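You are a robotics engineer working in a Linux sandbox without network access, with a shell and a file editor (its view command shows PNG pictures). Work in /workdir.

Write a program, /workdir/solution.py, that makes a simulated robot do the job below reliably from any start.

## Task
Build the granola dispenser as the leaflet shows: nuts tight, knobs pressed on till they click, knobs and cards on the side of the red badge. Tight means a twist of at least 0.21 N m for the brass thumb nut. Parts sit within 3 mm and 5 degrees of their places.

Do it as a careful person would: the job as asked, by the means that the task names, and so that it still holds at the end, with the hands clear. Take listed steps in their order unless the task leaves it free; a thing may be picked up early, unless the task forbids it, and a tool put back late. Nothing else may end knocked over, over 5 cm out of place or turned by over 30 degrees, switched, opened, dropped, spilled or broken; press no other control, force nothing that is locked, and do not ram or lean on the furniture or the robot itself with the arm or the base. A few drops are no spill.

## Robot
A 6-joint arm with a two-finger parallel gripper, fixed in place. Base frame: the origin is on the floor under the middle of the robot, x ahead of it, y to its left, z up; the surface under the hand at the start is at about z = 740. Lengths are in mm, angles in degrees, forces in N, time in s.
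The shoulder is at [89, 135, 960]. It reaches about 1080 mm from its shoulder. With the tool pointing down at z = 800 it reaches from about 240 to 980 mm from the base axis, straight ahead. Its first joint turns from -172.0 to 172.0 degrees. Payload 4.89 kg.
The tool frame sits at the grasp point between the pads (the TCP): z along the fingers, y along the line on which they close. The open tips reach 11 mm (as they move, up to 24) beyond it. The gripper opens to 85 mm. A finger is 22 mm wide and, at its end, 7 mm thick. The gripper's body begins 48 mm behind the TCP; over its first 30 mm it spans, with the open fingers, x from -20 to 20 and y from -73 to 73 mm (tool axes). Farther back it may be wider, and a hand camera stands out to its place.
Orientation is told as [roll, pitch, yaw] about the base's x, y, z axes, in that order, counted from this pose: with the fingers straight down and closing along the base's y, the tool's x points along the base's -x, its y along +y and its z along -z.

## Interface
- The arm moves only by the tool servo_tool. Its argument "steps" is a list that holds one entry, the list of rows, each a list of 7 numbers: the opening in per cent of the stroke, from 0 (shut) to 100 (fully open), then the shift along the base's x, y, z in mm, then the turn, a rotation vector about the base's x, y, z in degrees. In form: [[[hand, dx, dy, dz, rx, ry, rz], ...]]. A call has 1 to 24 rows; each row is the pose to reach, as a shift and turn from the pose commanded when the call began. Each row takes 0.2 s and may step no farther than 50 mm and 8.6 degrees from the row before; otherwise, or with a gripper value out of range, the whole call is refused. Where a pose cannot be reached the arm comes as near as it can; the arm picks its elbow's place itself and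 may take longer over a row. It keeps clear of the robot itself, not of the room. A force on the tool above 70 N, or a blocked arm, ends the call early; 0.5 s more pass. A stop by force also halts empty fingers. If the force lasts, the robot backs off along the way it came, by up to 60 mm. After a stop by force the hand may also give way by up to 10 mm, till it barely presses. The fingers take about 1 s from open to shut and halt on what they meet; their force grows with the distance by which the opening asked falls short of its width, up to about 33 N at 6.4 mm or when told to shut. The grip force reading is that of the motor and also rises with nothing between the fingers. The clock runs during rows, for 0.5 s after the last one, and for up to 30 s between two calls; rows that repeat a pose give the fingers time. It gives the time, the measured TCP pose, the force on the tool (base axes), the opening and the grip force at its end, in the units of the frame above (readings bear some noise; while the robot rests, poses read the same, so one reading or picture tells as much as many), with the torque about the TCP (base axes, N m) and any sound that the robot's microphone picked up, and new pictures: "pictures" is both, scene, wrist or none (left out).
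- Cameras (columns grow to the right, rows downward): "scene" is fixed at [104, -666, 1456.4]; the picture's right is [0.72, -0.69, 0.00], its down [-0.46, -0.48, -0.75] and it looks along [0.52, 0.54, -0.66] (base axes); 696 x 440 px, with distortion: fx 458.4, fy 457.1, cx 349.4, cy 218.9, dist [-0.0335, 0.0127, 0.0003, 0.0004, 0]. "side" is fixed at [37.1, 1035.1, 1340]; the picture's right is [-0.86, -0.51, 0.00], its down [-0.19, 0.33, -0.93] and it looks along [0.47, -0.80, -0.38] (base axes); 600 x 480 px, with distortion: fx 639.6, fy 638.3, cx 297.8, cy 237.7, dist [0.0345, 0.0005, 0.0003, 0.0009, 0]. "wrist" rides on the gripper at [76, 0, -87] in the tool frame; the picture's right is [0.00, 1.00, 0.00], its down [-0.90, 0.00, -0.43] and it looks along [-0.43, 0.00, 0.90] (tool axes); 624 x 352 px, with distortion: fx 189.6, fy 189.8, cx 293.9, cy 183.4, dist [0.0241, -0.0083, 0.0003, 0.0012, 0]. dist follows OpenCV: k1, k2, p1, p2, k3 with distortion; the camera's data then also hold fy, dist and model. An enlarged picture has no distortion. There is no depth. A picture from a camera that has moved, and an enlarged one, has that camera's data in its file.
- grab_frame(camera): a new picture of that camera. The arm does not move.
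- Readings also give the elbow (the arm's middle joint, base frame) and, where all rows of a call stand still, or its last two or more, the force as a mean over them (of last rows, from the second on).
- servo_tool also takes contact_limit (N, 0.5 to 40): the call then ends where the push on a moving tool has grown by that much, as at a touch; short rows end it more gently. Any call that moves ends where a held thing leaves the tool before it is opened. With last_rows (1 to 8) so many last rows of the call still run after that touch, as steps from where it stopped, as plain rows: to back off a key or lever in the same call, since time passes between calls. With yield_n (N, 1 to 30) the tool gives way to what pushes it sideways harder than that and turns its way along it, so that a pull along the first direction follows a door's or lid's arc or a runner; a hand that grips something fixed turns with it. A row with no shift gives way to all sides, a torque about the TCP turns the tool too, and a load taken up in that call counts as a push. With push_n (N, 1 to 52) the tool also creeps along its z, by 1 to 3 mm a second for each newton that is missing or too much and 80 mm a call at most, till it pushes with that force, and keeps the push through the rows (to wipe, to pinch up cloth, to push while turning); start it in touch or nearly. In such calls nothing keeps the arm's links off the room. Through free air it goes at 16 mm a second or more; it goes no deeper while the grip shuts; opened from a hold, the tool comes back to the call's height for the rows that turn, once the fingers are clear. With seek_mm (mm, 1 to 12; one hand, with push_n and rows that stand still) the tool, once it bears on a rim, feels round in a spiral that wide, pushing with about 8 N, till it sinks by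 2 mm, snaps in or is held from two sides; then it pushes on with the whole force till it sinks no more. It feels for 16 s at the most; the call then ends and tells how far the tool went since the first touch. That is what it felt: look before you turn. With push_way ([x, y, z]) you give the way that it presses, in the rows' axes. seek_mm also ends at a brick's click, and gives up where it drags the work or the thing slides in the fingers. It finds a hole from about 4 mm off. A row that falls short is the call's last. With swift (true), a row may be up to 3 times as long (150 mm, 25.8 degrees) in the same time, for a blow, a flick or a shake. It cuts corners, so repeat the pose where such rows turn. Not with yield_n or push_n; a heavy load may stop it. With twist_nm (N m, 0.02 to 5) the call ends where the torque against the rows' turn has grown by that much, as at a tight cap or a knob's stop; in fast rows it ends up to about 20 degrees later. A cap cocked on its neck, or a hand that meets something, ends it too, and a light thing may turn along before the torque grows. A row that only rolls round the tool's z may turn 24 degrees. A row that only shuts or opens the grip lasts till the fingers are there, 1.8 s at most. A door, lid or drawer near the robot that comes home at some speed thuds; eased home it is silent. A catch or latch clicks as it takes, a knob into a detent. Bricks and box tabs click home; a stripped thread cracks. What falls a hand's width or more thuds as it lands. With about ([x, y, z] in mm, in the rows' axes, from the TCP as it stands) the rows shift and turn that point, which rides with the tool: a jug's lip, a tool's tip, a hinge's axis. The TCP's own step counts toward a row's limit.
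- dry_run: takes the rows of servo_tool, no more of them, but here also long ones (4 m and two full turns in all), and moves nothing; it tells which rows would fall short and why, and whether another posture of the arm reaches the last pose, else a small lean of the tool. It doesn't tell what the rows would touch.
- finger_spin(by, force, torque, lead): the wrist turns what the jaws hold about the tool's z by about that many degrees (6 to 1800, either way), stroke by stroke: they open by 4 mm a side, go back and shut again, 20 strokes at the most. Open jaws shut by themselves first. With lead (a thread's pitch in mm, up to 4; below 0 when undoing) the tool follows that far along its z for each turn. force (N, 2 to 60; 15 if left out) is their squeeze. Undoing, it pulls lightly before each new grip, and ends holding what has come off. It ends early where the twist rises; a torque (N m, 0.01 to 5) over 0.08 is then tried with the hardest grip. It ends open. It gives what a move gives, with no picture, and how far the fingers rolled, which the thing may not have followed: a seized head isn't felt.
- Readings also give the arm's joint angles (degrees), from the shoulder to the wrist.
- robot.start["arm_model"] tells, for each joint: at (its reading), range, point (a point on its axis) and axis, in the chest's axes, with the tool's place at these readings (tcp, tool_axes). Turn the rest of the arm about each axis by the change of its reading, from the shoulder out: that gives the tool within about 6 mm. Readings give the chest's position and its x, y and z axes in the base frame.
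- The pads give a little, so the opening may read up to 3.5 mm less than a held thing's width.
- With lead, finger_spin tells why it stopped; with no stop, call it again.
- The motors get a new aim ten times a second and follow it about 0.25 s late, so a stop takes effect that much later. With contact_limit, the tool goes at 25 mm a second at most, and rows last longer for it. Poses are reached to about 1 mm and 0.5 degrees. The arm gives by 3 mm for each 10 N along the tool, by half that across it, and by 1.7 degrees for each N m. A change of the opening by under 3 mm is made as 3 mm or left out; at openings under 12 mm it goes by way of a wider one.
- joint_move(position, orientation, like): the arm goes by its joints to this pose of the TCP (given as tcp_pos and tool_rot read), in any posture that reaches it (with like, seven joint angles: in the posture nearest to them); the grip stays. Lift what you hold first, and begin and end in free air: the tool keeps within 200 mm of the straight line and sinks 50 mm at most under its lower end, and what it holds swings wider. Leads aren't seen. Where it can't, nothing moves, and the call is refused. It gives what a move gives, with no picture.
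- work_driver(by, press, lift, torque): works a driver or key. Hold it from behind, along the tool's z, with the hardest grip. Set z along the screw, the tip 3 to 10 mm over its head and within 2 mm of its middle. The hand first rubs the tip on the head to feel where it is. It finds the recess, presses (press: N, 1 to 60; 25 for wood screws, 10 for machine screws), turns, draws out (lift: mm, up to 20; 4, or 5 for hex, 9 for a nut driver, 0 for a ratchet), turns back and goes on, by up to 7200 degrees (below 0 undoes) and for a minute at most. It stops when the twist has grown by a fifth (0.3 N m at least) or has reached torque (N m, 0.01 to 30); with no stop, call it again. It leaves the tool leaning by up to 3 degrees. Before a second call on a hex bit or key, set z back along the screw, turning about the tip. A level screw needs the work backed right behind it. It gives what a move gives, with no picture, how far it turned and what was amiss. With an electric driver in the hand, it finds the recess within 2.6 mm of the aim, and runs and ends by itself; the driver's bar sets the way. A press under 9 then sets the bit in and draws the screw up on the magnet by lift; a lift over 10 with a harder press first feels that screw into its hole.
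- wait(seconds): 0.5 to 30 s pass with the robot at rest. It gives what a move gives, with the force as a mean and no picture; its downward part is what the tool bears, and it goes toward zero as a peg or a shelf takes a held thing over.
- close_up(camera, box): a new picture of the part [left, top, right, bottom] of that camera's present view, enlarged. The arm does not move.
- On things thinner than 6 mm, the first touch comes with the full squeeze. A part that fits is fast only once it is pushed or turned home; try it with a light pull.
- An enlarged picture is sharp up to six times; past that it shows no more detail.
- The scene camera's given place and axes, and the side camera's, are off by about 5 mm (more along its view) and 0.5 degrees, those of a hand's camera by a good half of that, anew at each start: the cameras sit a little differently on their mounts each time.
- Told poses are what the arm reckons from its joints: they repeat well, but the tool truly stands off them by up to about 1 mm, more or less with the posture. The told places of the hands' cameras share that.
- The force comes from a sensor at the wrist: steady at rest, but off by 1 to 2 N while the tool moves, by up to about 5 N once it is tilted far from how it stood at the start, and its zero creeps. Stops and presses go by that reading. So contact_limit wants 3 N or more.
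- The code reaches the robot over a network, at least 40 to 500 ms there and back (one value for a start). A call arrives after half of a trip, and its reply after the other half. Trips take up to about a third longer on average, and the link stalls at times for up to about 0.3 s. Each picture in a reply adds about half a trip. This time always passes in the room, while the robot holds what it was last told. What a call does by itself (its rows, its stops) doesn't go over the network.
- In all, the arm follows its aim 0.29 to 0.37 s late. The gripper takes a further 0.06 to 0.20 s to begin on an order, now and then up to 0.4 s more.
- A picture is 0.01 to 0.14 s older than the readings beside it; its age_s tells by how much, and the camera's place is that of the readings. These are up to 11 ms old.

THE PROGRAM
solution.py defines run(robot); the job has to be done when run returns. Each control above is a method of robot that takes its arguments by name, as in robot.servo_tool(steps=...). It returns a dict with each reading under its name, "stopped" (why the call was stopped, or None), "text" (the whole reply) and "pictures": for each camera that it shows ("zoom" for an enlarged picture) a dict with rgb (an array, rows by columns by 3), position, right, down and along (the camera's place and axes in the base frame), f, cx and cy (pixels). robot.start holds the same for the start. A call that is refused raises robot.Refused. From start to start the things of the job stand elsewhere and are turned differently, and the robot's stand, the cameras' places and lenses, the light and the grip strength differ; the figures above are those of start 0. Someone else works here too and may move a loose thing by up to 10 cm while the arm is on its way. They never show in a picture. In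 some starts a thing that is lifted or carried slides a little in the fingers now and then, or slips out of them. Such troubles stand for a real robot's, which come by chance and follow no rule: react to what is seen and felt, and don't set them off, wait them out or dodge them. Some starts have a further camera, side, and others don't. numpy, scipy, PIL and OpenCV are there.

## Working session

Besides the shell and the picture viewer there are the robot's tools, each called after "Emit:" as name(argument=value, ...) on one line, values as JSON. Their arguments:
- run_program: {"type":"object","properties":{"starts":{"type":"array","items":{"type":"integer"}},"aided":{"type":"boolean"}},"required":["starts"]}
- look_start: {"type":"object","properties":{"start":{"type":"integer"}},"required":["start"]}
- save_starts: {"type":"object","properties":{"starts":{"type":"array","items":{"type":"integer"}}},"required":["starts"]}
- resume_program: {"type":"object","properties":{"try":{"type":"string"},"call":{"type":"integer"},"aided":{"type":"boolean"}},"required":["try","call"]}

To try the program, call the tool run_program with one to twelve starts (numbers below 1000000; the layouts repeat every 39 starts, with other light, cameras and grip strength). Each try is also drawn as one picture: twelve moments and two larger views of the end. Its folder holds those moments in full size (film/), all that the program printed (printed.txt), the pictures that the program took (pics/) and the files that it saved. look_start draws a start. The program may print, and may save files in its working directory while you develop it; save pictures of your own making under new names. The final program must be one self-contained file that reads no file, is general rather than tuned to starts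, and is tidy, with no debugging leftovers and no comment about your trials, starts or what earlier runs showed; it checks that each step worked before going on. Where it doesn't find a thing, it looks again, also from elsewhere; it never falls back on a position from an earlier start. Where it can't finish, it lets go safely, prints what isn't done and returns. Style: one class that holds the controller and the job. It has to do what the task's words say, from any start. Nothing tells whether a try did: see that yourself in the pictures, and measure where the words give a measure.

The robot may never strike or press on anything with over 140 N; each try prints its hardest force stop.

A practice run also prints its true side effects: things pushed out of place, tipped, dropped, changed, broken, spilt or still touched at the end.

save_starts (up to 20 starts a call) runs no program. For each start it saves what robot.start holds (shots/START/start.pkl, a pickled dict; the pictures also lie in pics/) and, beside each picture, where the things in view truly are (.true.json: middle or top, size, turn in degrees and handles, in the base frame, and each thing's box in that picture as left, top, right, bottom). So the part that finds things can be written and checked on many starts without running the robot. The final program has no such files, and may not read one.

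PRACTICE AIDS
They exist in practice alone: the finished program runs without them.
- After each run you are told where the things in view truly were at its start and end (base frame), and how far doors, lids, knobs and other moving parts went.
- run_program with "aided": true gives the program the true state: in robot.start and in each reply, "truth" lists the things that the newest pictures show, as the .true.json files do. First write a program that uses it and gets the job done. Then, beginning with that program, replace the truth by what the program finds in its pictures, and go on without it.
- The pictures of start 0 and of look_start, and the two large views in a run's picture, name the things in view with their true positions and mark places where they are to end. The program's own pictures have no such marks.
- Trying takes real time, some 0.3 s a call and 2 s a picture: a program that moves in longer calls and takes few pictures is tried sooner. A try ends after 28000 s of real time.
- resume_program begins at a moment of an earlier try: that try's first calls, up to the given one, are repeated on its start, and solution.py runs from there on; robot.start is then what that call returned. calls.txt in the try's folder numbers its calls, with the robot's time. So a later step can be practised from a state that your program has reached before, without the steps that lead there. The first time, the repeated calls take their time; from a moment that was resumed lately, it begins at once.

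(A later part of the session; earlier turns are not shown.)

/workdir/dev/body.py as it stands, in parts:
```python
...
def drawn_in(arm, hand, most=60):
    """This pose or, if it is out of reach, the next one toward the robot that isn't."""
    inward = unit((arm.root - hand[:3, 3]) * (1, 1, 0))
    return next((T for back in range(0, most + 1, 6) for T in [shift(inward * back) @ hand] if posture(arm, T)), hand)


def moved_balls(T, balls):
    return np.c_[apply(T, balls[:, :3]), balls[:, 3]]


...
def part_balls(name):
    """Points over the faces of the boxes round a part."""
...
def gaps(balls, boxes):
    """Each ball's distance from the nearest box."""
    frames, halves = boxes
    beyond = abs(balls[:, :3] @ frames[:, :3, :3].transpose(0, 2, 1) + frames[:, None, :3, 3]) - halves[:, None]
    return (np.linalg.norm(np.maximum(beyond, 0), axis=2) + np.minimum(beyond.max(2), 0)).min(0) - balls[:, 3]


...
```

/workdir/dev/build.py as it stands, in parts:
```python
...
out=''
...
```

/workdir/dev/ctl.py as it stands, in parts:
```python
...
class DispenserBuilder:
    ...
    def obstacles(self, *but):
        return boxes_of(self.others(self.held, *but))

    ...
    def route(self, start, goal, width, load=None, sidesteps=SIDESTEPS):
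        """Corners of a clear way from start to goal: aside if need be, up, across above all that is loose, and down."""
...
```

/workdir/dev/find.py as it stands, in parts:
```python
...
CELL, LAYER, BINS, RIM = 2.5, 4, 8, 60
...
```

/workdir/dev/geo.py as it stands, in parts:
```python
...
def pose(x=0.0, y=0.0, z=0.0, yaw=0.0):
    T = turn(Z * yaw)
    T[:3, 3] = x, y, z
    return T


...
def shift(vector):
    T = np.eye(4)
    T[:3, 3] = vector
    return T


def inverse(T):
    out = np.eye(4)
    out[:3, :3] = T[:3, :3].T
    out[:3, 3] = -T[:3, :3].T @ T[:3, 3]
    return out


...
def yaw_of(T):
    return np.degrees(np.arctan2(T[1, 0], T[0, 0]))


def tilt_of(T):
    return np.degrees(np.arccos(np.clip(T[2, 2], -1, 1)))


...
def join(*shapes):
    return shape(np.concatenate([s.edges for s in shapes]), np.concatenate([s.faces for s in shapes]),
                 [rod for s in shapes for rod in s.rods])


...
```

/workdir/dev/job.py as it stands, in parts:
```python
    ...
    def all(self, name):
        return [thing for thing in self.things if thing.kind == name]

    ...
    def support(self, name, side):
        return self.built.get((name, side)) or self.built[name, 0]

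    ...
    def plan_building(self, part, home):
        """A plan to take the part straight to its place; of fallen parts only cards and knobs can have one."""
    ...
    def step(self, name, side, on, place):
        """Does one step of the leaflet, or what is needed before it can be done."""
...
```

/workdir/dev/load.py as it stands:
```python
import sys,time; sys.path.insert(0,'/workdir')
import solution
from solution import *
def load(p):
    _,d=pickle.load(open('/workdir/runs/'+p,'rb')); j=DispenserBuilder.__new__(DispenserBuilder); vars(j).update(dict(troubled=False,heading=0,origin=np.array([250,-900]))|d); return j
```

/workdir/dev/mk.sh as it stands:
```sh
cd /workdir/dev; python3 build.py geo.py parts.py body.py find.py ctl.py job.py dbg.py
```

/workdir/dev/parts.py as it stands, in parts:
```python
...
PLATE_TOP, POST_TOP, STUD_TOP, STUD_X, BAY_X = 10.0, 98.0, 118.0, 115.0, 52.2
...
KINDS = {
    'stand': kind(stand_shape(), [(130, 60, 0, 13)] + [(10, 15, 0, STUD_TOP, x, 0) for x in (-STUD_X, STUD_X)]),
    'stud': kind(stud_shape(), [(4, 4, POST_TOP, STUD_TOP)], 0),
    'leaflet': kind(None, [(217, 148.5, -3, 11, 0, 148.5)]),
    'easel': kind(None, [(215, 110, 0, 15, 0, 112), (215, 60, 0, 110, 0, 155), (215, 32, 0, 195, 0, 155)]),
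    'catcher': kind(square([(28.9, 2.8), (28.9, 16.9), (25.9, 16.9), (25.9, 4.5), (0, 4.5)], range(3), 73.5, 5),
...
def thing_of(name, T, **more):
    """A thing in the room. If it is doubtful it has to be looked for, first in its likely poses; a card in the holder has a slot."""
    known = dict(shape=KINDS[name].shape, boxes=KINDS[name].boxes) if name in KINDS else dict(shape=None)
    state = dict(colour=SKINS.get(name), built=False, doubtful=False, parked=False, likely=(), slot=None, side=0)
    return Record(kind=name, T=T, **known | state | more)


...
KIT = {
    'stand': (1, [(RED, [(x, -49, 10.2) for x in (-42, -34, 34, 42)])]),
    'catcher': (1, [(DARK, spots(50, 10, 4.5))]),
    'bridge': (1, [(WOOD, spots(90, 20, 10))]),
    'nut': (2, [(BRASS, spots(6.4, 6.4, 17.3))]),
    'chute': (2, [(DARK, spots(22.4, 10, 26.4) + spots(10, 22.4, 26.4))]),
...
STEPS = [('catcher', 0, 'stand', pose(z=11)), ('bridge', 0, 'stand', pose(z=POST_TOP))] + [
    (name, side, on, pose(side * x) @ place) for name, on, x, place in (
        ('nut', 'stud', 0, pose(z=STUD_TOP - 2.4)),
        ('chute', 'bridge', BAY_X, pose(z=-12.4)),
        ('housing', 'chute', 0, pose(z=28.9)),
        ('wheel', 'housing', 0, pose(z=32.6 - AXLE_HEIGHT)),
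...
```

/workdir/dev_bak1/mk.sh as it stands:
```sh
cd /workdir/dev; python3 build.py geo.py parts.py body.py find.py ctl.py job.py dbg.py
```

```bash
cd /workdir/dev && cat body.py; cat feas.py
```

```text
from parts import *


# ---------------------------------------------------------------- the arm and the hand
# The hand's frame sits at the TCP with z against the fingers, y along their closing and the camera toward -x.

def tip_reach(width):
    """How far the finger tips reach beyond the TCP at this opening."""
    return min(np.sqrt(57 ** 2 - (width / 2 - 5.6) ** 2) - 32.5, 24.2)


@functools.lru_cache(16)
def hand_balls(width):
    """Balls (x, y, z, radius with margin) round the hand; the first 24 are the pads."""
    tip, half = -tip_reach(width), width / 2
    knuckle = 54 + width * 0.11
    pads = [(x, s * (half + y), tip + z, 0.5) for s in (-1, 1) for x in (-11, 0, 11) for y, z in ((0, 0), (7, 0), (12, 8), (0, 14))]
    rest = [(x, s * y, z, r) for s in (-1, 1) for x in (-5, 5) for y, z, r in (
        (half + 7, tip + 18, 8), (half + 7, tip + 30, 9), (half + 17, tip + 46, 13), (half / 2 + 5, tip + 58, 15),
        ((half + 17 + knuckle) / 2, (tip + 108) / 2, 15), (knuckle, 66, 16), (knuckle - 6, 84, 16))]
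    rest += [(0, y, 68, 24) for y in (-14, 14)] + [(0, 0, z, 43) for z in (112, 145)]
    rest += [(-80, 0, 98, 25), (-55, 0, 114, 14), (43, 0, 90, 23), (43, 0, 110, 23)]
    return np.array(pads + rest, float)


def hand_faces(width):
    """Faces of the fingers, which hide things from the hand's camera."""
    tip, half = -tip_reach(width), width / 2
    blocks = [block(xs, (s * ys[0], s * ys[1]), zs) for s in (-1, 1) for xs, ys, zs in (
        ((-12, 12), (half - 1, half + 8), (tip - 1, tip + 8)), ((-12, 12), (half - 1, half + 15), (tip + 6, 60)),
        ((-12, 12), (half + 10, half + 38), (tip + 42, 80)), ((-20, 20), (max(half - 13, 0), half + 12), (42, 80)))]
    return join(*blocks, block((-20, 20), (-73, 73), (53, 80))).faces


def arm_of(model, chest):
    """The arm's lengths and limits from the robot's own model of it."""
    point, axis = np.array(model['point']), np.array(model['axis'])
    side = axis[1]
    flat = point - np.outer((point - point[0]) @ side, side)
    return Record(root=point[0] + chest, upper=np.linalg.norm(flat[3] - flat[1]), fore=np.linalg.norm(flat[4] - flat[3]),
                  aside=(point[6] - point[0]) @ side, fore_aside=(point[4] - point[0]) @ side,
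                  wrist=(point[5] - point[6]) @ axis[5], hand=(model['tcp'] - point[5]) @ axis[6],
                  limits=np.array(model['range'])[[0, 1, 3, 4, 5, 6]])


def posture(arm, hand):
    """Joint angles and balls round the links for this pose of the hand (elbow up), or None if out of reach."""
    up = hand[:3, 2]
    centre = hand[:3, 3] + arm.hand * up - arm.root
    far = np.hypot(*centre[:2])
    if far < arm.aside + 120:
        return None
    heading = np.arctan2(centre[1], centre[0]) - np.arcsin(arm.aside / far)
    out, side = np.array([np.cos(heading), np.sin(heading), 0]), np.array([-np.sin(heading), np.cos(heading), 0])
    link = unit(np.cross(side, up))
    wrist = centre - arm.wrist * link - arm.aside * side
    cosine = (wrist @ wrist - arm.upper ** 2 - arm.fore ** 2) / (2 * arm.upper * arm.fore)
    if abs(cosine) > 0.975:
        return None
    bend = np.arccos(cosine)
    lean = np.arctan2(wrist @ out, wrist[2]) - np.arctan2(arm.fore * np.sin(bend), arm.upper + arm.fore * cosine)
    joints = np.degrees([heading, lean, bend, lean + bend + np.arctan2(link[2], link @ out), np.arccos(-side @ up),
                         -np.arctan2(-hand[:3, 1] @ link, hand[:3, 0] @ link)])
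    if (joints < arm.limits[:, 0] + 5).any() or (joints > arm.limits[:, 1] - 5).any() or abs(joints[4] - 90) > 62:
        return None
    elbow = arm.upper * (np.sin(lean) * out + np.cos(lean) * Z)
    fore = arm.fore_aside * side
    links = ((arm.aside * side + elbow / 3, arm.aside * side + elbow, 52), (arm.aside * side + elbow, elbow + fore, 64),
             (elbow + fore, wrist + fore, 54),
             (wrist + fore - 15 * side, wrist + arm.aside * side, 54), (centre - (arm.wrist + 15) * link, centre, 54),
             (centre + 15 * up, centre - 80 * up, 50))
    balls = [np.linspace((*a + arm.root, r), (*b + arm.root, r), 2 + int(np.linalg.norm(b - a) / 25)) for a, b, r in links]
    return Record(joints=joints, balls=np.vstack(balls))


def drawn_in(arm, hand, most=60):
    """This pose or, if it is out of reach, the next one toward the robot that isn't."""
    inward = unit((arm.root - hand[:3, 3]) * (1, 1, 0))
    return next((T for back in range(0, most + 1, 6) for T in [shift(inward * back) @ hand] if posture(arm, T)), hand)


def moved_balls(T, balls):
    return np.c_[apply(T, balls[:, :3]), balls[:, 3]]


@functools.cache
def part_balls(name):
    """Points over the faces of the boxes round a part."""
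    points = []
    for hx, hy, foot, top, x, y in KINDS[name].boxes:
        axes = [np.linspace(a, b, 2 + int((b - a) / 22)) for a, b in ((x - hx, x + hx), (y - hy, y + hy), (foot, top))]
        points += itertools.product(*axes)
    return np.c_[points, np.zeros(len(points))]


@functools.cache
def surface_of(name):
    """Points close together all over a part."""
    grids = []
    for a, b, c, d in (hopper_shape(clear=False) if name == 'hopper' else KINDS[name].shape).faces:
        along, across = (2 + int(np.linalg.norm(corner - a) / 5) for corner in (b, d))
        grids.append(np.linspace(np.linspace(a, b, along), np.linspace(d, c, along), across).reshape(-1, 3))
    return np.vstack(grids)


def round_about(point, radius):
    return point + radius * np.vstack([np.eye(3), -np.eye(3)])


def points_of(thing):
    return apply(thing.T, part_balls(thing.kind)[:, :3])


def boxes_of(things):
    """The boxes round these things, as inverse poses and half sizes."""
    found = [(inverse(thing.T @ pose(x, y, (foot + top) / 2)), (hx, hy, (top - foot) / 2))
             for thing in things for hx, hy, foot, top, x, y in thing.boxes]
    return np.array([T for T, _ in found]), np.array([half for _, half in found])


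def gaps(balls, boxes):
    """Each ball's distance from the nearest box."""
    frames, halves = boxes
    beyond = abs(balls[:, :3] @ frames[:, :3, :3].transpose(0, 2, 1) + frames[:, None, :3, 3]) - halves[:, None]
    return (np.linalg.norm(np.maximum(beyond, 0), axis=2) + np.minimum(beyond.max(2), 0)).min(0) - balls[:, 3]


def lean_and_yaw(T):
    """The orientation as a turn about the vertical followed by a lean."""
    axis = np.cross(Z, T[:3, 2])
    lean = unit(axis) * np.degrees(np.arctan2(np.linalg.norm(axis), T[2, 2]))
    return lean, yaw_of(turn(-lean) @ T)


def coordinates(T):
    """A pose as six numbers that can be blended: place, lean about x and y, yaw."""
    lean, yaw = lean_and_yaw(T)
    return np.r_[T[:3, 3], lean[:2], yaw]


def pose_at(c):
    return shift(c[:3]) @ turn(np.r_[c[3:5], 0]) @ pose(yaw=c[5])


def eased(a, b, step):
    """Coordinates from a to b, gathering speed and losing it again, at most about step mm apart."""
    size = max(np.linalg.norm(b[:3] - a[:3]) / step, (np.linalg.norm(b[3:5] - a[3:5]) + abs(b[5] - a[5])) / 7)
    count = max(1, int(np.ceil(size + min(2, 1.5 * size))))
    speed = np.minimum(np.minimum(np.arange(count), np.arange(count)[::-1]) + 1, 3)
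    return [a + (b - a) * share for share in np.cumsum(speed) / speed.sum()]


def hand_on(way, lean):
    """The hand's pose in a part's frame when it holds it this way, leaning about its closing line."""
    a = np.radians(lean)
    aside = -np.sign(lean) * 11 * np.cos(a) * min(1, abs(lean) / 35)
    return way.T @ pose(aside, 0, way.low + 11 * abs(np.sin(a))) @ turn(Y * lean) @ pose(z=tip_reach(way.width))


def hold_of(part, way, grasp, meet, come, cost, hover=None):
    """A hold: grasp and meet are the hand's poses in the part's frame once the fingers are shut and before that.

    The hand comes from the direction come; it looks from hover mm off, and is clear of the part at near."""
    pads = apply(part.T @ meet, hand_balls(way.width)[:24, :3])
    near = (points_of(part) @ come).max() - (pads @ come).min() + 8
    return Record(way=way, grasp=grasp, meet=meet, come=come, near=near, hover=hover or near + 50, cost=way.cost + cost)


def standing_holds(part, leans):
    """The holds on a standing part, the first of these leans being the best."""
    return [hold_of(part, way, grasp, grasp, Z, min(0.4 * abs(lean - leans[0]), 20), max(60, 125 - way.low))
            for lean in leans for way in KINDS[part.kind].grips for grasp in [hand_on(way, lean)]]


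def fingers_fit(name, way, grasp, width):
    """Whether the hand can come straight to this pose and shut to that width without meeting the part."""
    x, y, z = apply(inverse(grasp), surface_of(name)).T
    behind = z + tip_reach(way.width) + 2
    fingers = (abs(x) < 15) & (abs(y) > width / 2 + 1.5) & (abs(y) < way.opening / 2 + 10 + 0.6 * behind) & (behind > 0)
    return not (fingers | (abs(x) < 24) & (z > 40)).any()


def lying_holds(part):
    """The holds on a part however it lies; the fingers close along a more or less level line.

    To reach farther, a standing wall may be met askew, so that the fingers turn the part as they shut."""
    holds = []
    for way in KINDS[part.kind].pinches:
        x, y, z = (part.T @ way.T)[2, :3]
        wall = way.width < 10 and tilt_of(part.T) < UPRIGHT
        for lean, inset, aside in itertools.product(range(-60, 61, 15), (10, 4, 0.5), (0, -way.aside, way.aside)):
            grasp = way.T @ turn(Y * (np.degrees(np.arctan2(x, z)) + lean)) @ pose(aside, 0, tip_reach(way.width) - inset)
            if abs(y) < 0.5 and fingers_fit(part.kind, way, grasp, way.width):
                for skew in (0, 12, -12, 24, -24) if wall and abs(lean) > 40 else (0,):
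                    meet = turn(Z * skew, way.T[:3, 3]) @ grasp
                    cost = 25 * abs(y) + abs(lean) / 10 + (10 - inset) / 2 + abs(aside) / 3 + abs(skew) / 2
                    if not skew or fingers_fit(part.kind, way, meet, way.opening - 7):
                        holds.append(hold_of(part, way, grasp, meet, (part.T @ meet)[:3, 2], cost))
    return holds


def seats(part, home, grasp):
    """The poses that are as good as home for the part when it is held so, each with a cost."""
    if part.kind == 'knob':
        upright = max(range(0, 360, 2), key=lambda yaw: (home @ pose(yaw=yaw) @ grasp)[2, 2])
        return [(home @ pose(yaw=upright + yaw), 0) for yaw in (0, 20, -20, 40, -40)]
    period = 180 if part.kind == 'card' and part.slot is None else KINDS[part.kind].period or 30
    return [(home @ pose(yaw=yaw), 0) for yaw in range(0, 360, period)]


def parkings(part, places, hold):
    """The poses in which this hold can set the part down on these places, each with a cost.

    A knob is best laid on its side, as it goes on level; all else is best upright."""
    for cost, tilt in sorted((abs(abs(tilt) - 90 * (part.kind == 'knob')) / 2, tilt) for tilt in range(-150, 181, 30)):
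        lie = laid(KINDS[part.kind].shape, tilt, -90 - yaw_of(hold.way.T))
        hand = lie @ hold.grasp
        if hand[2, 2] > 0.45 and apply(hand, hand_balls(hold.way.width)[:24, :3])[:, 2].min() > 0.6:
            for (rank, place), yaw in itertools.product(enumerate(places), range(0, 360, 45)):
                yield pose(*place, yaw) @ lie, cost + rank


def settle_in(part, home):
    """Notes that the part is built in, where a wheel may turn on its axle and a hopper may rock on its seal."""
    part.T, part.built = home @ pose(z=-NUT_TRAVEL * (part.kind == 'nut')), True
    part.shape = {'wheel': wheel_shape(whole=False), 'hopper': rim_shape()}.get(part.kind, part.shape)


def in_place(part, home):
    """Whether the part is in that pose, or in one that is as good."""
    off, period = inverse(home) @ part.T, KINDS[part.kind].period
    turned = abs(wrap(yaw_of(off), 180 if part.kind == 'card' else period)) if period else 0
    return np.linalg.norm(middle_of(part.shape, off) - middle_of(part.shape)) < 2.5 and max(tilt_of(off), turned) < 3.5
import sys,time; sys.path.insert(0,'/workdir')
from solution import *
W=pickle.load(open('/workdir/dev/world.pkl','rb'))
def one(s):
    things,top=W[s]
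    st=pickle.load(open(f'/workdir/shots/{s}/start.pkl','rb'))
    j=DispenserBuilder(Record(start=st)); j.top=np.pad(top,((20,0),(0,0)))
    j.things=[thing_of(t.kind,t.T,**({'boxes':t.boxes} if t.kind=='stranger' else {})) for t in things]+[thing_of('card',np.eye(4),slot=sl,side=sd) for sl,sd in zip(SLOTS,(-1,1))]; j.sort_cards()
    for L in j.all('leaflet'): j.things.append(thing_of('easel',L.T)); L.T=L.T@pose(0,12,4)@turn(X*60)
    S,=j.all('stand'); j.built['stand',0]=S; out=[]; t0=time.time(); j.reply['t']=0
    def take(part,pl):
        j.plan=pl; j.cur=part
        r1=j.route(j.aim,shift(pl.come*pl.hover)@part.T@pl.grasp,pl.way.opening); j.held=part
        over=shift((pl.goal[:3,2] if part.kind=='knob' else Z)*(KINDS[part.kind].depth+30))@pl.goal@pl.grasp
        r2=j.route(shift(Z*42)@part.T@pl.grasp,over,pl.way.width,moved_balls(inverse(pl.grasp),part_balls(part.kind))); j.held=None; j.aim=shift(Z*70)@pl.goal@pl.grasp; part.slot=None
        if pl.total>15+5*(part.kind=='knob') or r1 is None or r2 is None: out.append('%s:%.0f/%.0f%s%s'%(part.kind,tilt_of(part.T@pl.grasp),pl.total,'!1'*(r1 is None),'!2'*(r2 is None)))
    def put(goal): out.append('PARK %s(%d,%d)w%d'%(j.cur.kind,*j.cur.T[:2,3],j.plan.way.width)); j.cur.T=goal; j.cur.parked=True
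    def locate(yaw):
        for sd in (-1,1): j.built['stud',sd]=thing_of('stud',S.T@pose(sd*STUD_X))
    j.take,j.put_down,j.locate_stand=take,put,locate
    j.seat=j.screw_on=j.press_on=j.travel=j.line=j.measure=j.look_at=lambda *a:True
    for name,side,on,place in STEPS:
        try:
            for _ in range(4):
                if (name,side) not in j.built: j.step(name,side,on,place)
            if (name,side) not in j.built: out.append('FAIL '+name); break
        except Trouble as e: out.append('FAIL '+str(e)); break
    return '%d %.0fs %s'%(s,time.time()-t0,' '.join(out))
from multiprocessing import Pool
with Pool(2) as p:
    for r in p.imap(one,[int(a) for a in sys.argv[1:]] or list(W)): print(r)
```

```bash
cd /workdir/dev && cat ctl.py
```

```text
from find import *


TABLE = 740.0                   # the table's height until it has been measured
RANGE = 1200.0                  # the table is mapped so far from the robot
SKY = 110.0                     # all that is loose is lower than this
SURE = 0.52                     # the share of its edges that a thing has to show
FAINT = 0.38                    # the same for a fallen thing or a clear hopper
EMPTY = 1.0                     # shut fingers with nothing between them read less than this
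PROBES = np.array([0 * X] + [pose(yaw=yaw)[:3, 0] for yaw in range(0, 360, 60)])
SIDESTEPS = [pose(yaw=yaw)[:3, 0] * size for size in (15, 35, 70) for yaw in range(0, 360, 45)]
SLIT_PROBES = [Y * y for y in (0, 0.8, -0.8, 1.6, -1.6, 2.4, -2.4)]
# Turns and the twists to stop at: all are above the 0.21 N m needed, the later ones within reach of a weak grip.
TIGHTENING = (240, 0.3), (1000, 0.3), (1000, 0.3), (300, 0.28), (300, 0.26), (500, 0.25), (1000, 0.24), (1000, 0.24)
ATTEMPTS = 9
SIDES = {-1: 'left ', 0: '', 1: 'right '}
LEANS = (0, 15, -15, 25, -25, 35, -35, 45, -45, 55, -55)


class Trouble(Exception):
    """A step did not work out."""


class Impasse(Exception):
    """The job can't go on."""


class DispenserBuilder:
    """Drives the arm and builds the granola dispenser."""

    def __init__(self, robot):
        self.robot = robot
        self.arm = arm_of(robot.start['arm_model'], np.array(robot.start['chest position']))
        self.note(robot.start)
        self.aim = self.hand.copy()
        self.opening = self.width
        self.lens = view_of(robot.start['pictures']['wrist'])
        self.mount = inverse(self.hand) @ self.lens.told
        self.correction = np.eye(4)
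        self.table = TABLE
        scene = view_of(robot.start['pictures']['scene'])
        self.heading = np.degrees(np.arctan2(*landing(scene, scene.T[None, :3, 2], TABLE)[0, ::-1]))
        self.things = [thing_of('stranger', pose(z=TABLE, yaw=self.heading), boxes=[(600, 1200, 0, 290, 860, 0)])]
        self.held = self.origin = self.top = self.plan = None
        self.built, self.blocked, self.troubled = {}, [], False
        self.rest = self.hand.copy()

    # ------------------------------------------------------------ moving

    def note(self, reply):
        self.hand = shift(reply['tcp_pos'])
        self.hand[:3, :3] = Rotation.from_euler('xyz', reply['tool_rot'], degrees=True).as_matrix()
        self.width, self.force = reply['width'], np.array(reply['ft_force'])
        self.reply = reply
        return reply

    def servo(self, poses, **options):
        """Sends the hand through these poses; returns why it stopped early, or None."""
        while poses:
            rows = []
            for T in poses[:24]:
                rotvec = rotvec_of(T @ inverse(self.aim))
                if np.linalg.norm(rotvec) > 165:
                    break
                rows.append([self.opening / 0.85, *(T[:3, 3] - self.aim[:3, 3]), *rotvec])
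            rows = np.round(rows, 3)
            rows[:, 0] = np.clip(rows[:, 0], 0, 100)
            reply = self.note(self.robot.servo_tool(steps=[rows.tolist()], pictures='none', **options))
            if reply['stopped']:
                log('   stop', 'touch' if 'as was asked' in reply['stopped'] else reply['stopped'], self.force, *heard(reply))  # dev
                self.aim = self.hand.copy()
                if self.held and 'left the tool' in reply['stopped']:
                    self.note(self.robot.wait(seconds=0.5))
                    self.keep_hold(self.look_at(self.held))
                return reply['stopped']
            if heard(reply): log('   heard', heard(reply))  # dev
            self.aim, poses = poses[len(rows) - 1], poses[len(rows):]
        return None

    def ends(self, goal):
        a, b = coordinates(self.aim), coordinates(goal)
        b[5] = a[5] + wrap(b[5] - a[5])
        return a, b

    def glide(self, poses):
        """A move through free air; the aim learns from where the hand comes to rest."""
        stopped = self.servo(poses + poses[-1:])
        if stopped:
            raise Trouble('the arm was stopped: ' + stopped)
        a, b = self.ends(self.hand)
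        self.aim = pose_at(a + (b - a) * (1 if abs(b - a).max() > 2.5 else 0.25))

    def line(self, goal, step=30.0):
        self.glide([pose_at(c) for c in eased(*self.ends(drawn_in(self.arm, goal)), step)])

    def feel(self, goal, limit=4.0):
        """Creeps toward goal; tells whether something stopped the hand on the way."""
        for _ in range(3):
            a, b = self.ends(goal)
            count = int(np.clip(max(np.linalg.norm(b[:3] - a[:3]), np.linalg.norm(b[3:] - a[3:])) / 2, 1, 24))
            stopped = self.servo([pose_at(c) for c in np.linspace(a, b, count + 1)[1:]], contact_limit=limit)
            if stopped and "row's line" in stopped:
                way = b[:3] - a[:3]
                self.aim = pose_at(a + (b - a) * ((self.hand[:3, 3] - a[:3]) @ way) / max(way @ way, 1))
            if stopped or np.linalg.norm((self.hand - goal)[:3, 3]) < 5 + 0.3 * limit:
                return bool(stopped)
            log('   fell short', fmt(inverse(goal) @ self.hand), self.reply['text'][-400:])  # dev
            self.aim = self.hand.copy()
        return True

    def set_opening(self, width):
        self.opening = width
        if self.servo([self.aim]):
            self.servo([self.aim] * 5)

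    # ------------------------------------------------------------ finding clear ways

    def others(self, *but):
        """The things whose places are known, but for these."""
        return [t for t in self.things if not t.doubtful and not any(t is other for other in but)]

    def obstacles(self, *but):
        return boxes_of(self.others(self.held, *but))

    def room(self, hand, width, boxes, load=None, floor=0.0):
        """Least gaps of the pads, the hand with its load and the arm to the boxes and the table; None if out of reach."""
        arm = posture(self.arm, hand)
        if arm is None:
            return None
        balls = np.vstack([moved_balls(hand, hand_balls(width))] + ([] if load is None else [moved_balls(hand, load)]) + [arm.balls])
        gap = np.minimum(gaps(balls, boxes), balls[:, 2] - balls[:, 3] - self.table - floor)
        return gap[:24].min(), gap[24:-len(arm.balls)].min(), gap[-len(arm.balls):].min()

    def route(self, start, goal, width, load=None, sidesteps=SIDESTEPS):
        """Corners of a clear way from start to goal: aside if need be, up, across above all that is loose, and down."""
        boxes = self.obstacles()
        a, b = coordinates(start), coordinates(goal)
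        ends = [self.room(T, width, boxes, load) for T in (start, goal)]
        if ends[1] is None:
            return None
        need = [min(end) - 1 if end else -np.inf for end in ends]
        arms = [posture(self.arm, T) for T in (start, goal)]
        expected = wrap(b[5] - a[5]) if arms[0] is None else (arms[1].joints - arms[0].joints) @ (1, 0, 0, 0, 0, -1)
        b[5] = a[5] + expected + wrap(b[5] - a[5] - expected)

        def clear(p, q, least, floor=0.0):
            count = 2 + int(np.linalg.norm(q[:3] - p[:3]) / 15 + (np.linalg.norm(q[3:5] - p[3:5]) + abs(q[5] - p[5])) / 8)
            rooms = (self.room(pose_at(c), width, boxes, load, floor) for c in np.linspace(q, p, count)[:-1])
            return least == -np.inf or all(room is not None and min(room) >= least for room in rooms)

        def raised(c, height):
            top = drawn_in(self.arm, shift(Z * max(height - c[2], 0)) @ pose_at(c), 250)
            return np.r_[top[:3, 3], c[3:]]

        for least in (20, 8):
            for height in np.arange(min(a[2], b[2]), self.table + 560, 20):
                over_a, over_b = raised(a, height), raised(b, height)
                middle = raised((over_a + over_b) / 2, height)
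                for way in ([over_a, over_b], [over_a, middle, over_b]):
                    if all(clear(p, q, least, SKY - 10) and clear(p, p, least, SKY - 10) for p, q in zip(way, way[1:])) \
                            and clear(a, over_a, min(need[0], 4)) and clear(over_b, b, min(need[1], 4)):
                        return [a] + way + [b]
        for step in sidesteps:
            aside = a + np.r_[step, 0, 0, 0]
            if clear(a, aside, min(need[0], 4)) and clear(aside, raised(aside, a[2] + 150), 4):
                rest = self.route(pose_at(aside), goal, width, load, ())
                return rest and [a] + rest
        return None

    def travel(self, goal, opening=None):
        """Takes the hand, and what it holds, to goal by a clear way."""
        width = self.width if opening is None else max(opening, self.width)
        load = self.held and moved_balls(inverse(self.held.grasp), part_balls(self.held.kind))
        goal = drawn_in(self.arm, goal)
        corners = self.route(self.aim, goal, width, load)
        if corners is None:
            raise Trouble('no clear way for the arm')
        legs = [[pose_at(c) for c in eased(p, q, 30 if self.held else 42)] for p, q in zip(corners, corners[1:]) if abs(q - p).max() > 1e-6]
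        if opening is not None and opening != self.opening:
            if self.aim[2, 3] < self.table + 280 and len(legs) > 1:
                self.glide(legs.pop(0))
            self.opening = opening
        self.glide(sum(legs, []) or [goal])

    # ------------------------------------------------------------ looking

    def look(self, points=None):
        """A picture from the hand's camera, enlarged to these points or to the part that the fingers leave free."""
        size = np.array(self.lens.size)
        if points is None:
            middle, half = np.array([self.lens.c[0], size[1] / 4 + 10]), size / 4
        else:
            self.lens.T = self.hand @ self.mount @ self.correction
            pixels = np.clip(project(self.lens, points), 0, size)
            half = size / 2 * np.clip(((np.ptp(pixels, axis=0) + 16) / size).max(), 1 / 6, 1)
            middle = np.clip((pixels.min(0) + pixels.max(0)) / 2, half, size - half)
        box = [int(v) for v in np.r_[middle - half, middle + half]]
        view = view_of(self.robot.close_up(camera='wrist', box=box)['pictures']['zoom'])
        view.hand, view.fingers = view.T @ inverse(self.mount), hand_faces(self.width)
        view.hand[:3, 3] = self.hand[:3, 3]
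        view.told = view.hand @ self.mount
        view.T = view.told @ self.correction
        view.blockers = apply(view.hand, view.fingers)
        if self.held:
            self.held.T = view.hand @ inverse(self.held.grasp)
        return view

    def look_at(self, *things):
        if self.held:
            self.held.T = self.hand @ inverse(self.held.grasp)
        return self.look(np.vstack([points_of(thing) for thing in things]))

    def screen(self, view, thing):
        """Tells the view what may hide this thing."""
        near = [t for t in self.others(thing) if t.shape and apart(t.T, thing.T) < 170 and (t.kind, thing.kind) != ('stand', 'stud')]
        view.blockers = np.concatenate([apply(view.hand, view.fingers)] + [apply(t.T, t.shape.faces) for t in near])
        return view

    def measure(self, thing, views, reach=3.0, free=None, least=SURE):
        """Corrects the place of a thing from these views; tells whether they show it there."""
        views, fallen = [self.screen(view, thing) for view in views], tilt_of(thing.T) > UPRIGHT and not thing.built
        turns = fallen or KINDS[thing.kind].period and not (thing.kind == 'wheel' and thing.built)
        T, score = (fit_lying if fallen else fit)(thing.shape, thing.T, views, reach, free or (FLAT if turns else (0, 1)))
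        log('   measure', thing.kind, 'moved', fmt(inverse(thing.T) @ T), round(score, 2), keep=views and (thing.shape, views[-1], T))  # dev
        seen = score >= (FAINT if fallen or thing.kind == 'hopper' else least)
        if seen:
            thing.T = T
        return seen

    def vantage(self, point, height, yaw=0.0, tilt=0.0):
        """A pose from which the camera sees the point from that height, as nearly from above as the arm allows."""
        inward = np.cross(unit((point - self.arm.root) * (1, 1, 0)), Z)
        boxes = self.obstacles()
        for rise, slant in itertools.product((0, 60, 130), range(0, 50, 4)):
            hand = (shift(point) @ turn(inward * slant) @ pose(yaw=yaw) @ turn(Y * tilt)
                    @ pose(z=(height + rise) / np.cos(np.radians(slant))) @ turn(Y * 5) @ shift(-self.mount[:3, 3]))
            room = self.room(hand, self.width, boxes, floor=SKY - 10)
            if room and min(room) > 20 and posture(self.arm, hand).joints[2] > 25:
                return hand
        return None

    def scan(self, sights, points=None):
        """Pictures from all of these vantages (point, height, yaw, tilt) that the arm can get to."""
        views = []
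        for sight in sights:
            hand = self.vantage(*sight)
            if hand is not None and self.route(self.aim, hand, self.width) is not None:
                self.travel(hand, 0)
                views.append(self.look(points))
        return views
```

```bash
cd /workdir/dev && cat parts.py
```

```text
from geo import *


# ---------------------------------------------------------------- the kit
# A part's frame has its origin in the middle of its foot, z up and -y toward the badge's side.

PLATE_TOP, POST_TOP, STUD_TOP, STUD_X, BAY_X = 10.0, 98.0, 118.0, 115.0, 52.2
AXLE_HEIGHT, SPINDLE_END, KNOB_DEPTH = 19.2, 54.2, 11.2
PITCH, NUT_TRAVEL, HOPPER_TOP = 1.25, 7.6, 104.1
SLOTS = pose(0, -22, 5), pose(0, 22, 5)
UPRIGHT = 10.0                  # a part that is tilted by more than this has fallen over


def stud_shape():
    return join(block((-9.7, 9.7), (-14.2, 14.2), (PLATE_TOP, 97.6), (1,), 2),
                lathe([(3.8, POST_TOP), (3.8, 109), (3.8, 117), (2.9, STUD_TOP), (0, STUD_TOP)], (2, 3), (1,), 10))


def stand_shape():
    post = placed(join(stud_shape(), lines(*[[(x, y, 14), (x, y, 95)] for x in (-9.7, 9.7) for y in (-14.4, 14.4)])), pose(STUD_X))
    rails = [block((-81, 81), (y * 31.4, y * 34.6), (PLATE_TOP, 12), (1,), 2) for y in (-1, 1)]
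    badge = block((-50, 50), (-57.6, -40.6), (PLATE_TOP, 10.2), (1,))
    return join(block((-129, 129), (-59.4, 59.4), (0, 9.6), (1,), 4), both(post), badge, *rails)


def bridge_shape():
    window = placed(square([(24, 0), (24, 10)], (0, 1), trim=1), pose(BAY_X))
    hole = placed(lathe([(4.8, 0), (4.8, 10)], (1,), sides=10), pose(STUD_X))
    top = [[(a, b, 9.9), (c, b, 9.9), (c, d, 9.9), (a, d, 9.9)]
           for a, b, c, d in ((0, -24, 28, 24), (76.4, -24, 128, 24), (0, 24, 128, 36), (0, -36, 128, -24))]
    return join(square([(36, 0), (36, 10)], (1,), 92, 1), both(join(window, hole, shape(faces=top))))


def housing_shape():
    out, inn, top, slot = 28.7, 25.0, 61.0, 4.45
    walls, edges = [block((inn, out), (-out, out), (7.1, top))], [[(r, 1 - r, top), (r, r - 1, top)] for r in (out, inn)]
    for y in (-1, 1):
        walls += [block((9, out), (y * inn, y * out), (7.1, top)), block((slot, out), (y * inn, y * out), (7.1, 53.6))]
        edges.append([(out, y * out, 11), (out, y * out, top - 1)])
        for r in (out, inn):
            edges += [[(9.5, y * r, top), (r - 1, y * r, top)], [(slot, y * r, 29.6), (slot, y * r, 52.6)],
                      [(9, y * r, top), (slot, y * r, 53.6)], [(0, y * r, 28.6), (4, y * r, 28.6)]]
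    foot = square([(21, 0), (24.1, 0), (24.1, 7.1), (out, 7.1), (out, 28.6), (inn, 28.6), (inn, 10.5), (21, 10.5), (21, 0)],
                  (0, 1, 3, 7))
    return join(both(join(*walls, lines(*edges))), foot)


def wheel_shape(whole=True):
    """The wheel, or only its collar and spindle, which look the same however it is turned on its axle."""
    blade = join(block((3, 20.9), (-1.1, 1.1), (-22.2, 22.2)),
                 lines(*[[(20.9, y, -21), (20.9, y, 21)] for y in (-1.1, 1.1)],
                       *[[(8, y, z), (20, y, z)] for y in (-1.1, 1.1) for z in (-22.2, 22.2)]))
    rest = [lathe([(0, -33), (4, -33), (4, -22.2), (4, 22.2), (4, 31)], (1,), (1, 3), 12)]
    rest += [placed(blade, pose(yaw=60 * i)) for i in range(6)]
    spindle = lathe([(4, 31), (8, 31), (8, 43), (4, 43), (4, SPINDLE_END - 0.8), (3.2, SPINDLE_END), (0, SPINDLE_END)],
                    (1, 2, 5), (1, 3), 12)
    return placed(join(spindle, *rest * whole), pose(z=AXLE_HEIGHT) @ turn(X * 90))


def pocket_shape():
    cheek = join(block((28.2, 30.7), (-53.6, -46), (73, 98), (1,), 0.3),
                 lines([(30.7, -53.6, 74), (30.7, -53.6, 97)], [(28.2, -53.6, 77), (28.2, -53.6, 97)],
                       [(0, -53.6, 73), (30, -53.6, 73)], [(0, -53.6, 76), (27, -53.6, 76)]))
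    return join(both(cheek), block((-30.7, 30.7), (-53.6, -46), (73, 76)))


def hopper_shape(clear=True):
    """The hopper; if clear, its walls hide nothing."""
    glass = square([(16.7, 0), (19.7, 0), (19.7, 13.4), (46, 38.3), (46, HOPPER_TOP), (42.9, HOPPER_TOP), (42.9, 38.3)],
                   range(7), trim=5, ribs=(1, 2, 3))
    return join(shape(glass.edges) if clear else glass, pocket_shape())


def rim_shape():
    """The top of a hopper, which shows best once the machine is under it."""
    return join(shape(square([(46, HOPPER_TOP), (42.9, HOPPER_TOP)], (0, 1), trim=5).edges), pocket_shape())


def card_shape():
    return join(block((-26.2, 26.2), (-1.4, 1.4), (0, 52), (0, 1)),
                both(lines(*[[(26.2, y, 2), (26.2, y, 50)] for y in (-1.4, 1.4)])))


def holder_shape(slots=SLOTS):
    return join(block((-33.8, 33.8), (-35.6, 35.6), (0, 22), (0, 1)), *[placed(card_shape(), slot) for slot in slots])


def grip(width, low, opening, yaws, x=0.0, y=0.0, cost=0.0):
    """A way to hold a part: its width there, the height of the finger tips and the hand's turns over (x, y)."""
    return [Record(width=width, low=low, opening=opening, T=pose(x, y, 0, yaw), cost=cost) for yaw in yaws]


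def wall_grips(width, low, opening, out, sides):
    """Ways to pinch the walls on these sides, which stand so far out from the middle."""
    return [way for side in sides for way in grip(width, low, opening, (side, side + 180), *apply(pose(yaw=side), Y * out)[:2])]


def pinch(width, middle, opening, yaws, aside=7, cost=0.0):
    """Ways to hold a part round this point however it lies, with the point up to aside mm off the middle of the pads."""
    return [Record(width=width, opening=opening, T=pose(*middle, yaw), aside=aside, cost=cost) for yaw in yaws]


def wall_pinches(width, height, opening, out, sides, along=(0,), cost=0.0):
    return [way for side in sides for x in along
            for way in pinch(width, apply(pose(yaw=side), (x, out, height)), opening, (side, side + 180), cost=cost + abs(x) / 10)]


def kind(form, boxes, period=360, grips=(), depth=0.0, pinches=()):
    """boxes (half x, half y, foot, top, middle x, middle y) enclose the part; it looks the same after a turn by
    period (0: after any); depth is how far it slides into its seat. Grips are for building it in, pinches for
    setting it upright or aside."""
    return Record(shape=form, boxes=[tuple(b) + (0, 0)[len(b) - 4:] for b in boxes], period=period, grips=grips,
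                  depth=depth, pinches=pinches)


FOUR, TWO, ROUND = (0, 90, 180, 270), (0, 180), range(0, 360, 15)
KINDS = {
    'stand': kind(stand_shape(), [(130, 60, 0, 13)] + [(10, 15, 0, STUD_TOP, x, 0) for x in (-STUD_X, STUD_X)]),
    'stud': kind(stud_shape(), [(4, 4, POST_TOP, STUD_TOP)], 0),
    'leaflet': kind(None, [(217, 148.5, -3, 11, 0, 148.5)]),
    'easel': kind(None, [(215, 110, 0, 15, 0, 112), (215, 60, 0, 110, 0, 155), (215, 32, 0, 195, 0, 155)]),
    'catcher': kind(square([(28.9, 2.8), (28.9, 16.9), (25.9, 16.9), (25.9, 4.5), (0, 4.5)], range(3), 73.5, 5),
                    [(102.5, 29, 0, 17)], 180,
                    [g for x in (-15, 0, 15) for g in grip(58, 6.5, 74, TWO, x, cost=abs(x) / 5)], 107,
                    [p for x in (0, -30, 30) for p in pinch(58, (x, 0, 10), 74, TWO)] + wall_pinches(3, 12, 20, 27.4, TWO, cost=10)),
    'bridge': kind(bridge_shape(), [(128, 36, 0, 10)], 180, grip(72, 1.8, 85, TWO), 20,
                   [p for x in (0, -30, 30) for p in pinch(72, (x, 0, 5), 85, TWO)] + pinch(56.4, Z * 5, 68, (90, 270), cost=2)),
    'nut': kind(lathe([(4.2, 0), (6, 0), (6, 5.7), (13.85, 5.7), (13.85, 17.3), (4.2, 17.3), (4.2, 0)], range(6), (1, 3), 16),
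                [(13, 13, 0, 17.5)], 0, grip(28, 6, 42, ROUND), 2.4, pinch(28, Z * 11.5, 40, ROUND)),
    'chute': kind(square([(16.8, 0), (23.7, 11.5), (23.7, 22.4), (29, 22.4), (29, 36.3), (25.9, 36.3), (24.9, 35.1),
                          (24.9, 26.4), (19.9, 26.4), (19.9, 11.5), (15.2, 0)], (0, 1, 3, 4, 5, 6, 7, 8, 10), ribs=(0, 1, 3)),
                  [(29, 29, 0, 36.3)], 90, grip(58, 24.5, 72, FOUR), 22.4,
                  pinch(58, Z * 29.4, 72, FOUR) + wall_pinches(4, 33, 22, 27, FOUR, (0, -7, 7), 12)),
    'housing': kind(housing_shape(), [(28.7, 28.7, 0, 61)], 180, grip(57.4, 42, 72, TWO) + grip(57.4, 38, 72, (90, 270)), 7.1,
                    pinch(57.4, Z * 42, 72, FOUR) + pinch(57.4, Z * 24, 72, FOUR)
                    + wall_pinches(3.7, 57, 22, 26.8, (90, 270), (0, -7, 7), 12) + wall_pinches(3.7, 57, 22, 26.8, TWO, (-13, 13), 14)),
    'wheel': kind(wheel_shape(), [(21, 22.5, 0, 38.4), (8, 44, 11, 27.5, 0, -11)], 360,
                  grip(16, 10, 30, (90, 270), y=-45.5), 50, pinch(16, (0, -39, AXLE_HEIGHT), 30, (90, 270)) + pinch(44.4, Z * 38, 54, TWO, cost=6)),
    'knob': kind(lathe([(4.2, 12), (4.2, 0), (17, 0), (17, 18.2), (15, 20.3), (0, 20.3)], (1, 2, 3, 4), (2,), 16),
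                 [(16, 16, 0, 20.3)], 0, grip(34.5, 2, 48, ROUND), KNOB_DEPTH, pinch(34.5, Z * 9.5, 46, ROUND)),
    'seal': kind(square([(24.2, 0), (24.2, 6.3), (29, 6.3), (29, 15.2), (21.8, 15.2), (20.6, 13.9), (20.6, 0), (24.2, 0)], (0, 2, 3, 5, 6)),
                 [(29, 29, 0, 15.2)], 90, grip(58, 7.5, 72, FOUR), 6.3,
                 pinch(58, Z * 10.7, 70, FOUR) + wall_pinches(8, 10, 24, 25, FOUR, (0, -7, 7), 10)),
    'hopper': kind(hopper_shape(), [(46, 46, 25, 104), (24, 24, 0, 25), (31, 4, 73, 98, 0, -50)], 360,
                   wall_grips(3, 80, 26, 44.5, (0, 90, 270)), 13.4,
                   wall_pinches(3, 92, 24, 44.5, (0, 90, 270), (0, -22, 22)) + pinch(39.4, Z * 6, 54, FOUR, 10)),
    'card': kind(card_shape(), [(26.5, 1.5, 0, 52)], 360, grip(3, 34, 20, TWO), 29,
                 pinch(3, Z * 42, 20, TWO) + pinch(52.4, Z * 42, 58, (90, 270), 11)),
    'holder': kind(holder_shape(), [(34, 36, 0, 22)]),
    'lid': kind(join(square([(0, 0), (42.6, 0), (42.6, 7.1), (45.4, 7.1), (45.4, 10.3), (0, 10.3)], (1, 3, 4), trim=5),
                     lathe([(11.9, 10.3), (11.9, 27.3), (10, 29.5), (0, 29.5)], (0, 1, 2), (0,), 16)),
                [(45.5, 45.5, 0, 10.4), (11, 11, 10, 29.5)], 90, grip(23.8, 12.5, 40, ROUND), 7.1,
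                pinch(23.8, Z * 22, 40, ROUND)),
}


def thing_of(name, T, **more):
    """A thing in the room. If it is doubtful it has to be looked for, first in its likely poses; a card in the holder has a slot."""
    known = dict(shape=KINDS[name].shape, boxes=KINDS[name].boxes) if name in KINDS else dict(shape=None)
    state = dict(colour=SKINS.get(name), built=False, doubtful=False, parked=False, likely=(), slot=None, side=0)
    return Record(kind=name, T=T, **known | state | more)


def spots(x, y, z):
    return [(a * x, b * y, z) for a in (-1, 1) for b in (-1, 1)]


# Colours are bounds on brightness, red over green and green over blue, as logarithms against the table's.
DARK, PALE = ((-9, -0.2, -0.2), (-0.45, 0.2, 0.2)), ((-0.4, -0.13, -0.13), (9, 0.13, 0.13))
RED, ORANGE = ((-9, 0.3, -0.2), (0.1, 9, 0.25)), ((-9, 0.2, 0.2), (0.2, 9, 9))
BRASS, WOOD = ((-9, -0.1, 0.2), (9, 0.45, 9)), ((-0.9, 0.08, 0.1), (0.1, 0.45, 0.5))
GREEN, TEAL = ((-9, -9, 0.2), (0.2, -0.15, 9)), ((-9, -9, -0.25), (0.2, -0.15, 0.2))
GREY = (-1.4, -0.2, -0.2), (9, 0.2, 0.2)

# How many of each kind there are, and the colours that it shows at which of its points.
KIT = {
    'stand': (1, [(RED, [(x, -49, 10.2) for x in (-42, -34, 34, 42)])]),
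    'catcher': (1, [(DARK, spots(50, 10, 4.5))]),
    'bridge': (1, [(WOOD, spots(90, 20, 10))]),
    'nut': (2, [(BRASS, spots(6.4, 6.4, 17.3))]),
    'chute': (2, [(DARK, spots(22.4, 10, 26.4) + spots(10, 22.4, 26.4))]),
    'housing': (2, [(PALE, spots(26.8, 15, 61) + spots(17, 26.8, 61))]),
    'wheel': (2, [(ORANGE, spots(9, 12, 22))]),
    'knob': (2, [(DARK, spots(7, 7, 20.3))]),
    'seal': (2, [(GREEN, spots(25.4, 12, 15.2) + spots(12, 25.4, 15.2))]),
    'hopper': (2, [(PALE, spots(30, 30, 30))]),
    'holder': (1, [(colour, apply(slot, spots(20, 0.7, 52) + spots(22, 0, 48))) for colour, slot in zip((ORANGE, TEAL), SLOTS)]),
    'lid': (2, [(DARK, spots(28, 28, 10.3))]),
}
SKINS = {name: looks[0][0] for name, (_, looks) in KIT.items()} | dict(stand=GREY, housing=GREY, holder=GREY)

# The leaflet's steps: the part, its side as seen from the badge (-1 left, 1 right), what it goes on, and where on that.
STEPS = [('catcher', 0, 'stand', pose(z=11)), ('bridge', 0, 'stand', pose(z=POST_TOP))] + [
    (name, side, on, pose(side * x) @ place) for name, on, x, place in (
        ('nut', 'stud', 0, pose(z=STUD_TOP - 2.4)),
        ('chute', 'bridge', BAY_X, pose(z=-12.4)),
        ('housing', 'chute', 0, pose(z=28.9)),
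        ('wheel', 'housing', 0, pose(z=32.6 - AXLE_HEIGHT)),
        ('knob', 'wheel', 0, pose(0, KNOB_DEPTH - SPINDLE_END, AXLE_HEIGHT) @ turn(X * 90)),
        ('seal', 'housing', 0, pose(z=54.7)),
        ('hopper', 'seal', 0, pose(z=1.8)),
        ('card', 'hopper', 0, pose(0, -48.3, 76)),
        ('lid', 'hopper', 0, pose(z=97))) for side in (-1, 1)]
```

```bash
cd /workdir/dev && sh mk.sh; nproc; ls ../runs | grep -E '^04[0-4]' | tr '\n' ' '; cat > feas.py <<'E'
import glob,re
from load import *
W={}
for p in sorted(glob.glob('/workdir/runs/*/ck_catcher0.pkl')):
    m=re.search(r'(\d+)_start(\d+)',p)
    if int(m[1])>=36: W[int(m[2])%39]=p[len('/workdir/runs/'):]
def one(a):
    s,seed=a
    j=load(W[s]); rng=np.random.default_rng(seed*100+s); out=[]; t0=time.process_time(); j.blocked=[]
    for t in j.things:
        for k,v in vars(thing_of(t.kind,t.T)).items(): vars(t).setdefault(k,v)
    S=j.built['stand',0]
    def take(part,pl):
        j.plan=pl; j.cur=part
        r1=j.route(j.aim,drawn_in(j.arm,shift(pl.come*pl.hover)@part.T@pl.meet),pl.way.opening); j.held=part
        part.grasp=pl.grasp
        over=drawn_in(j.arm,shift((pl.goal[:3,2] if part.kind=='knob' else Z)*(KINDS[part.kind].depth+30))@pl.goal@pl.grasp)
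        r2=j.route(drawn_in(j.arm,shift(Z*12+pl.come*30)@part.T@pl.meet),over,pl.way.width,moved_balls(inverse(pl.grasp),part_balls(part.kind))); j.held=None; j.aim=drawn_in(j.arm,shift(Z*70)@pl.goal@pl.grasp); part.slot=None
        if pl.total>22+5*(part.kind=='knob') or r1 is None or r2 is None: out.append('%s:%.0f/%.0f%s%s'%(part.kind,tilt_of(part.T@pl.grasp),pl.total,'!1'*(r1 is None),'!2'*(r2 is None)))
    def put(goal): out.append('PARK %s(%d,%d)w%d t%d'%(j.cur.kind,*j.cur.T[:2,3],j.plan.way.width,tilt_of(goal))); j.cur.T=goal; j.cur.parked=True
    def locate(yaw,reach):
        for sd in (-1,1): j.built['stud',sd]=thing_of('stud',S.T@pose(sd*STUD_X))
        return True
    j.take,j.put_down,j.locate_stand=take,put,locate
    j.seat=j.screw_on=j.press_on=j.travel=j.line=j.measure=j.look_at=lambda *a,**k:True
    j.scan=lambda *a:[]
    if seed:
        for t in j.things:
            if t.kind in KIT and t.kind not in('stand','holder','catcher','bridge'):
                t.T=t.T@pose(yaw=rng.uniform(0,360))
    for name,side,on,place in STEPS:
        try:
            for _ in range(4):
                if (name,side) not in j.built:
                    if seed and _==0 and rng.random()<0.25 and name not in('card','catcher','bridge'):
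                        p=[t for t in j.all(name) if not t.built][0]
                        for k in range(30):
                            a=rng.uniform(0,6.28); T=shift(np.array([np.cos(a),np.sin(a),0])*rng.uniform(40,100))@p.T
                            c=((T[:2,3]-j.origin)/CELL).astype(int)
                            if (c>=0).all() and (c<j.top.shape).all() and j.top[tuple(c)] and gaps(moved_balls(T,part_balls(name)),j.obstacles(p)).min()>12: p.T=T; break
                    j.step(name,side,on,place)
            if (name,side) not in j.built: out.append('FAIL '+name); break
        except (Trouble,Impasse) as e: out.append('FAIL '+str(e)+str([t.T[:2,3].round() for t in j.all(name) if not t.built])); break
    return '%d/%d %.0fs %s'%(s,seed,time.process_time()-t0,' '.join(out))
from multiprocessing import Pool
seed=int(sys.argv[1])
with Pool(2) as p:
    for r in p.imap(one,[(s,seed) for s in [int(a) for a in sys.argv[2:]] or sorted(W)]): print(r,flush=True)
E
timeout 550 python3 feas.py 0
```

```text
2
040_start17 041_start14 042_start39 042_start41 042_start42 042_start43 042_start44 042_start48 042_start50 042_start56 042_start57 042_start58 043_start41 043_start48 043_start56 043_start84 043_start85 043_start91 043_start94 043_start97 044_start20 044_start21 044_start22 044_start23 044_start24 044_start25 044_start26 044_start27 044_start28 0/0 5s chute:35/27
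1/0 5s 
2/0 4s 
3/0 5s PARK seal(816,-247)w58 t0
4/0 7s PARK nut(930,300)w28 t0
5/0 4s 
6/0 4s 
7/0 4s 
8/0 5s 
9/0 3s FAIL the nut is out of reach[array([841.,   1.])]
10/0 4s 
11/0 5s PARK nut(873,-357)w28 t0 knob:45/39
12/0 4s 
13/0 4s 
14/0 4s 
15/0 5s PARK hopper(1029,-233)w3 t0
16/0 4s seal:45/26 lid:45/26
17/0 8s PARK nut(678,-557)w28 t0
18/0 4s 
19/0 8s PARK nut(887,-447)w28 t0 knob:40/23!2
20/0 3s FAIL the nut is out of reach[array([ 632., -348.])]
21/0 3s FAIL the nut is out of reach[array([ 628., -420.])]
22/0 4s 
23/0 7s chute:45/68 PARK chute(1073,-296)w4 t0 PARK hopper(995,211)w3 t0 lid:45/30
24/0 6s PARK nut(743,202)w28 t0
25/0 4s 
26/0 5s housing:45/39 PARK housing(992,-523)w3 t0
27/0 10s PARK hopper(920,-217)w3 t0 seal:45/35 PARK seal(1079,-229)w8 t0
28/0 5s chute:45/27
```

```bash
cd /workdir/dev && cat > f2.py <<'E'
from load import *
import glob
for p in ('043_start48','042_start48','044_start20'):
    j=load(p+'/ck_catcher0.pkl')
    print(p,[(t.kind,*t.T[:2,3].round().astype(int).tolist()) for t in j.things if t.kind in('nut','stand','stranger','leaflet','easel')], round(yaw_of(j.built['stand',0].T)))
j=load('043_start48/ck_nut1.pkl'); j.blocked=[]
for k in (-1,1):
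  for p in j.all('nut'):
    if not p.built:
        print(k,p.T[:3,3], (lambda pl: pl and pl.total)(j.plan_building(p,j.support('stud',k).T@pose(z=STUD_TOP-2.4))))
E
python3 f2.py; grep -n 'TAKE nut' ../runs/043_start48/log.txt
```

```text
043_start48 [('stand', 847, -1), ('nut', 610, 358), ('easel', 985, 170), ('leaflet', 997, 170), ('stranger', 682, -731), ('stranger', 789, -854), ('stranger', 814, -689), ('stranger', 1043, -798), ('nut', 841, 1)] -90
042_start48 [('stand', 847, -2), ('easel', 985, 170), ('leaflet', 997, 170), ('stranger', 644, -212), ('stranger', 648, 189), ('stranger', 684, -731), ('stranger', 789, -854), ('stranger', 814, -689), ('stranger', 1045, -796), ('nut', 841, 1), ('nut', 841, 1)] -90
044_start20 [('stand', 633, -349), ('nut', 694, -37), ('easel', 925, -305), ('leaflet', 933, -313), ('stranger', 868, -782), ('stranger', 723, -669), ('stranger', 1103, -636), ('nut', 632, -348)] -134
-1 [662.83 302.18 739.67] 0.4146510001276036
1 [662.83 302.18 739.67] 0.6798696746351445
49: 233 TAKE nut [610.09 358.27 739.67] r[0. 0. 0.] lean 0 -> 0 to tilt 0 [845.34 113.01] cost 1.0  width 28 t 473.7
65: 257 TAKE nut [662.83 302.18 739.67] r[0.   0.   7.27] lean 0 -> 0 to tilt 0 [ 845.24 -116.59] cost 0.7  width 28 t 683.6
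```

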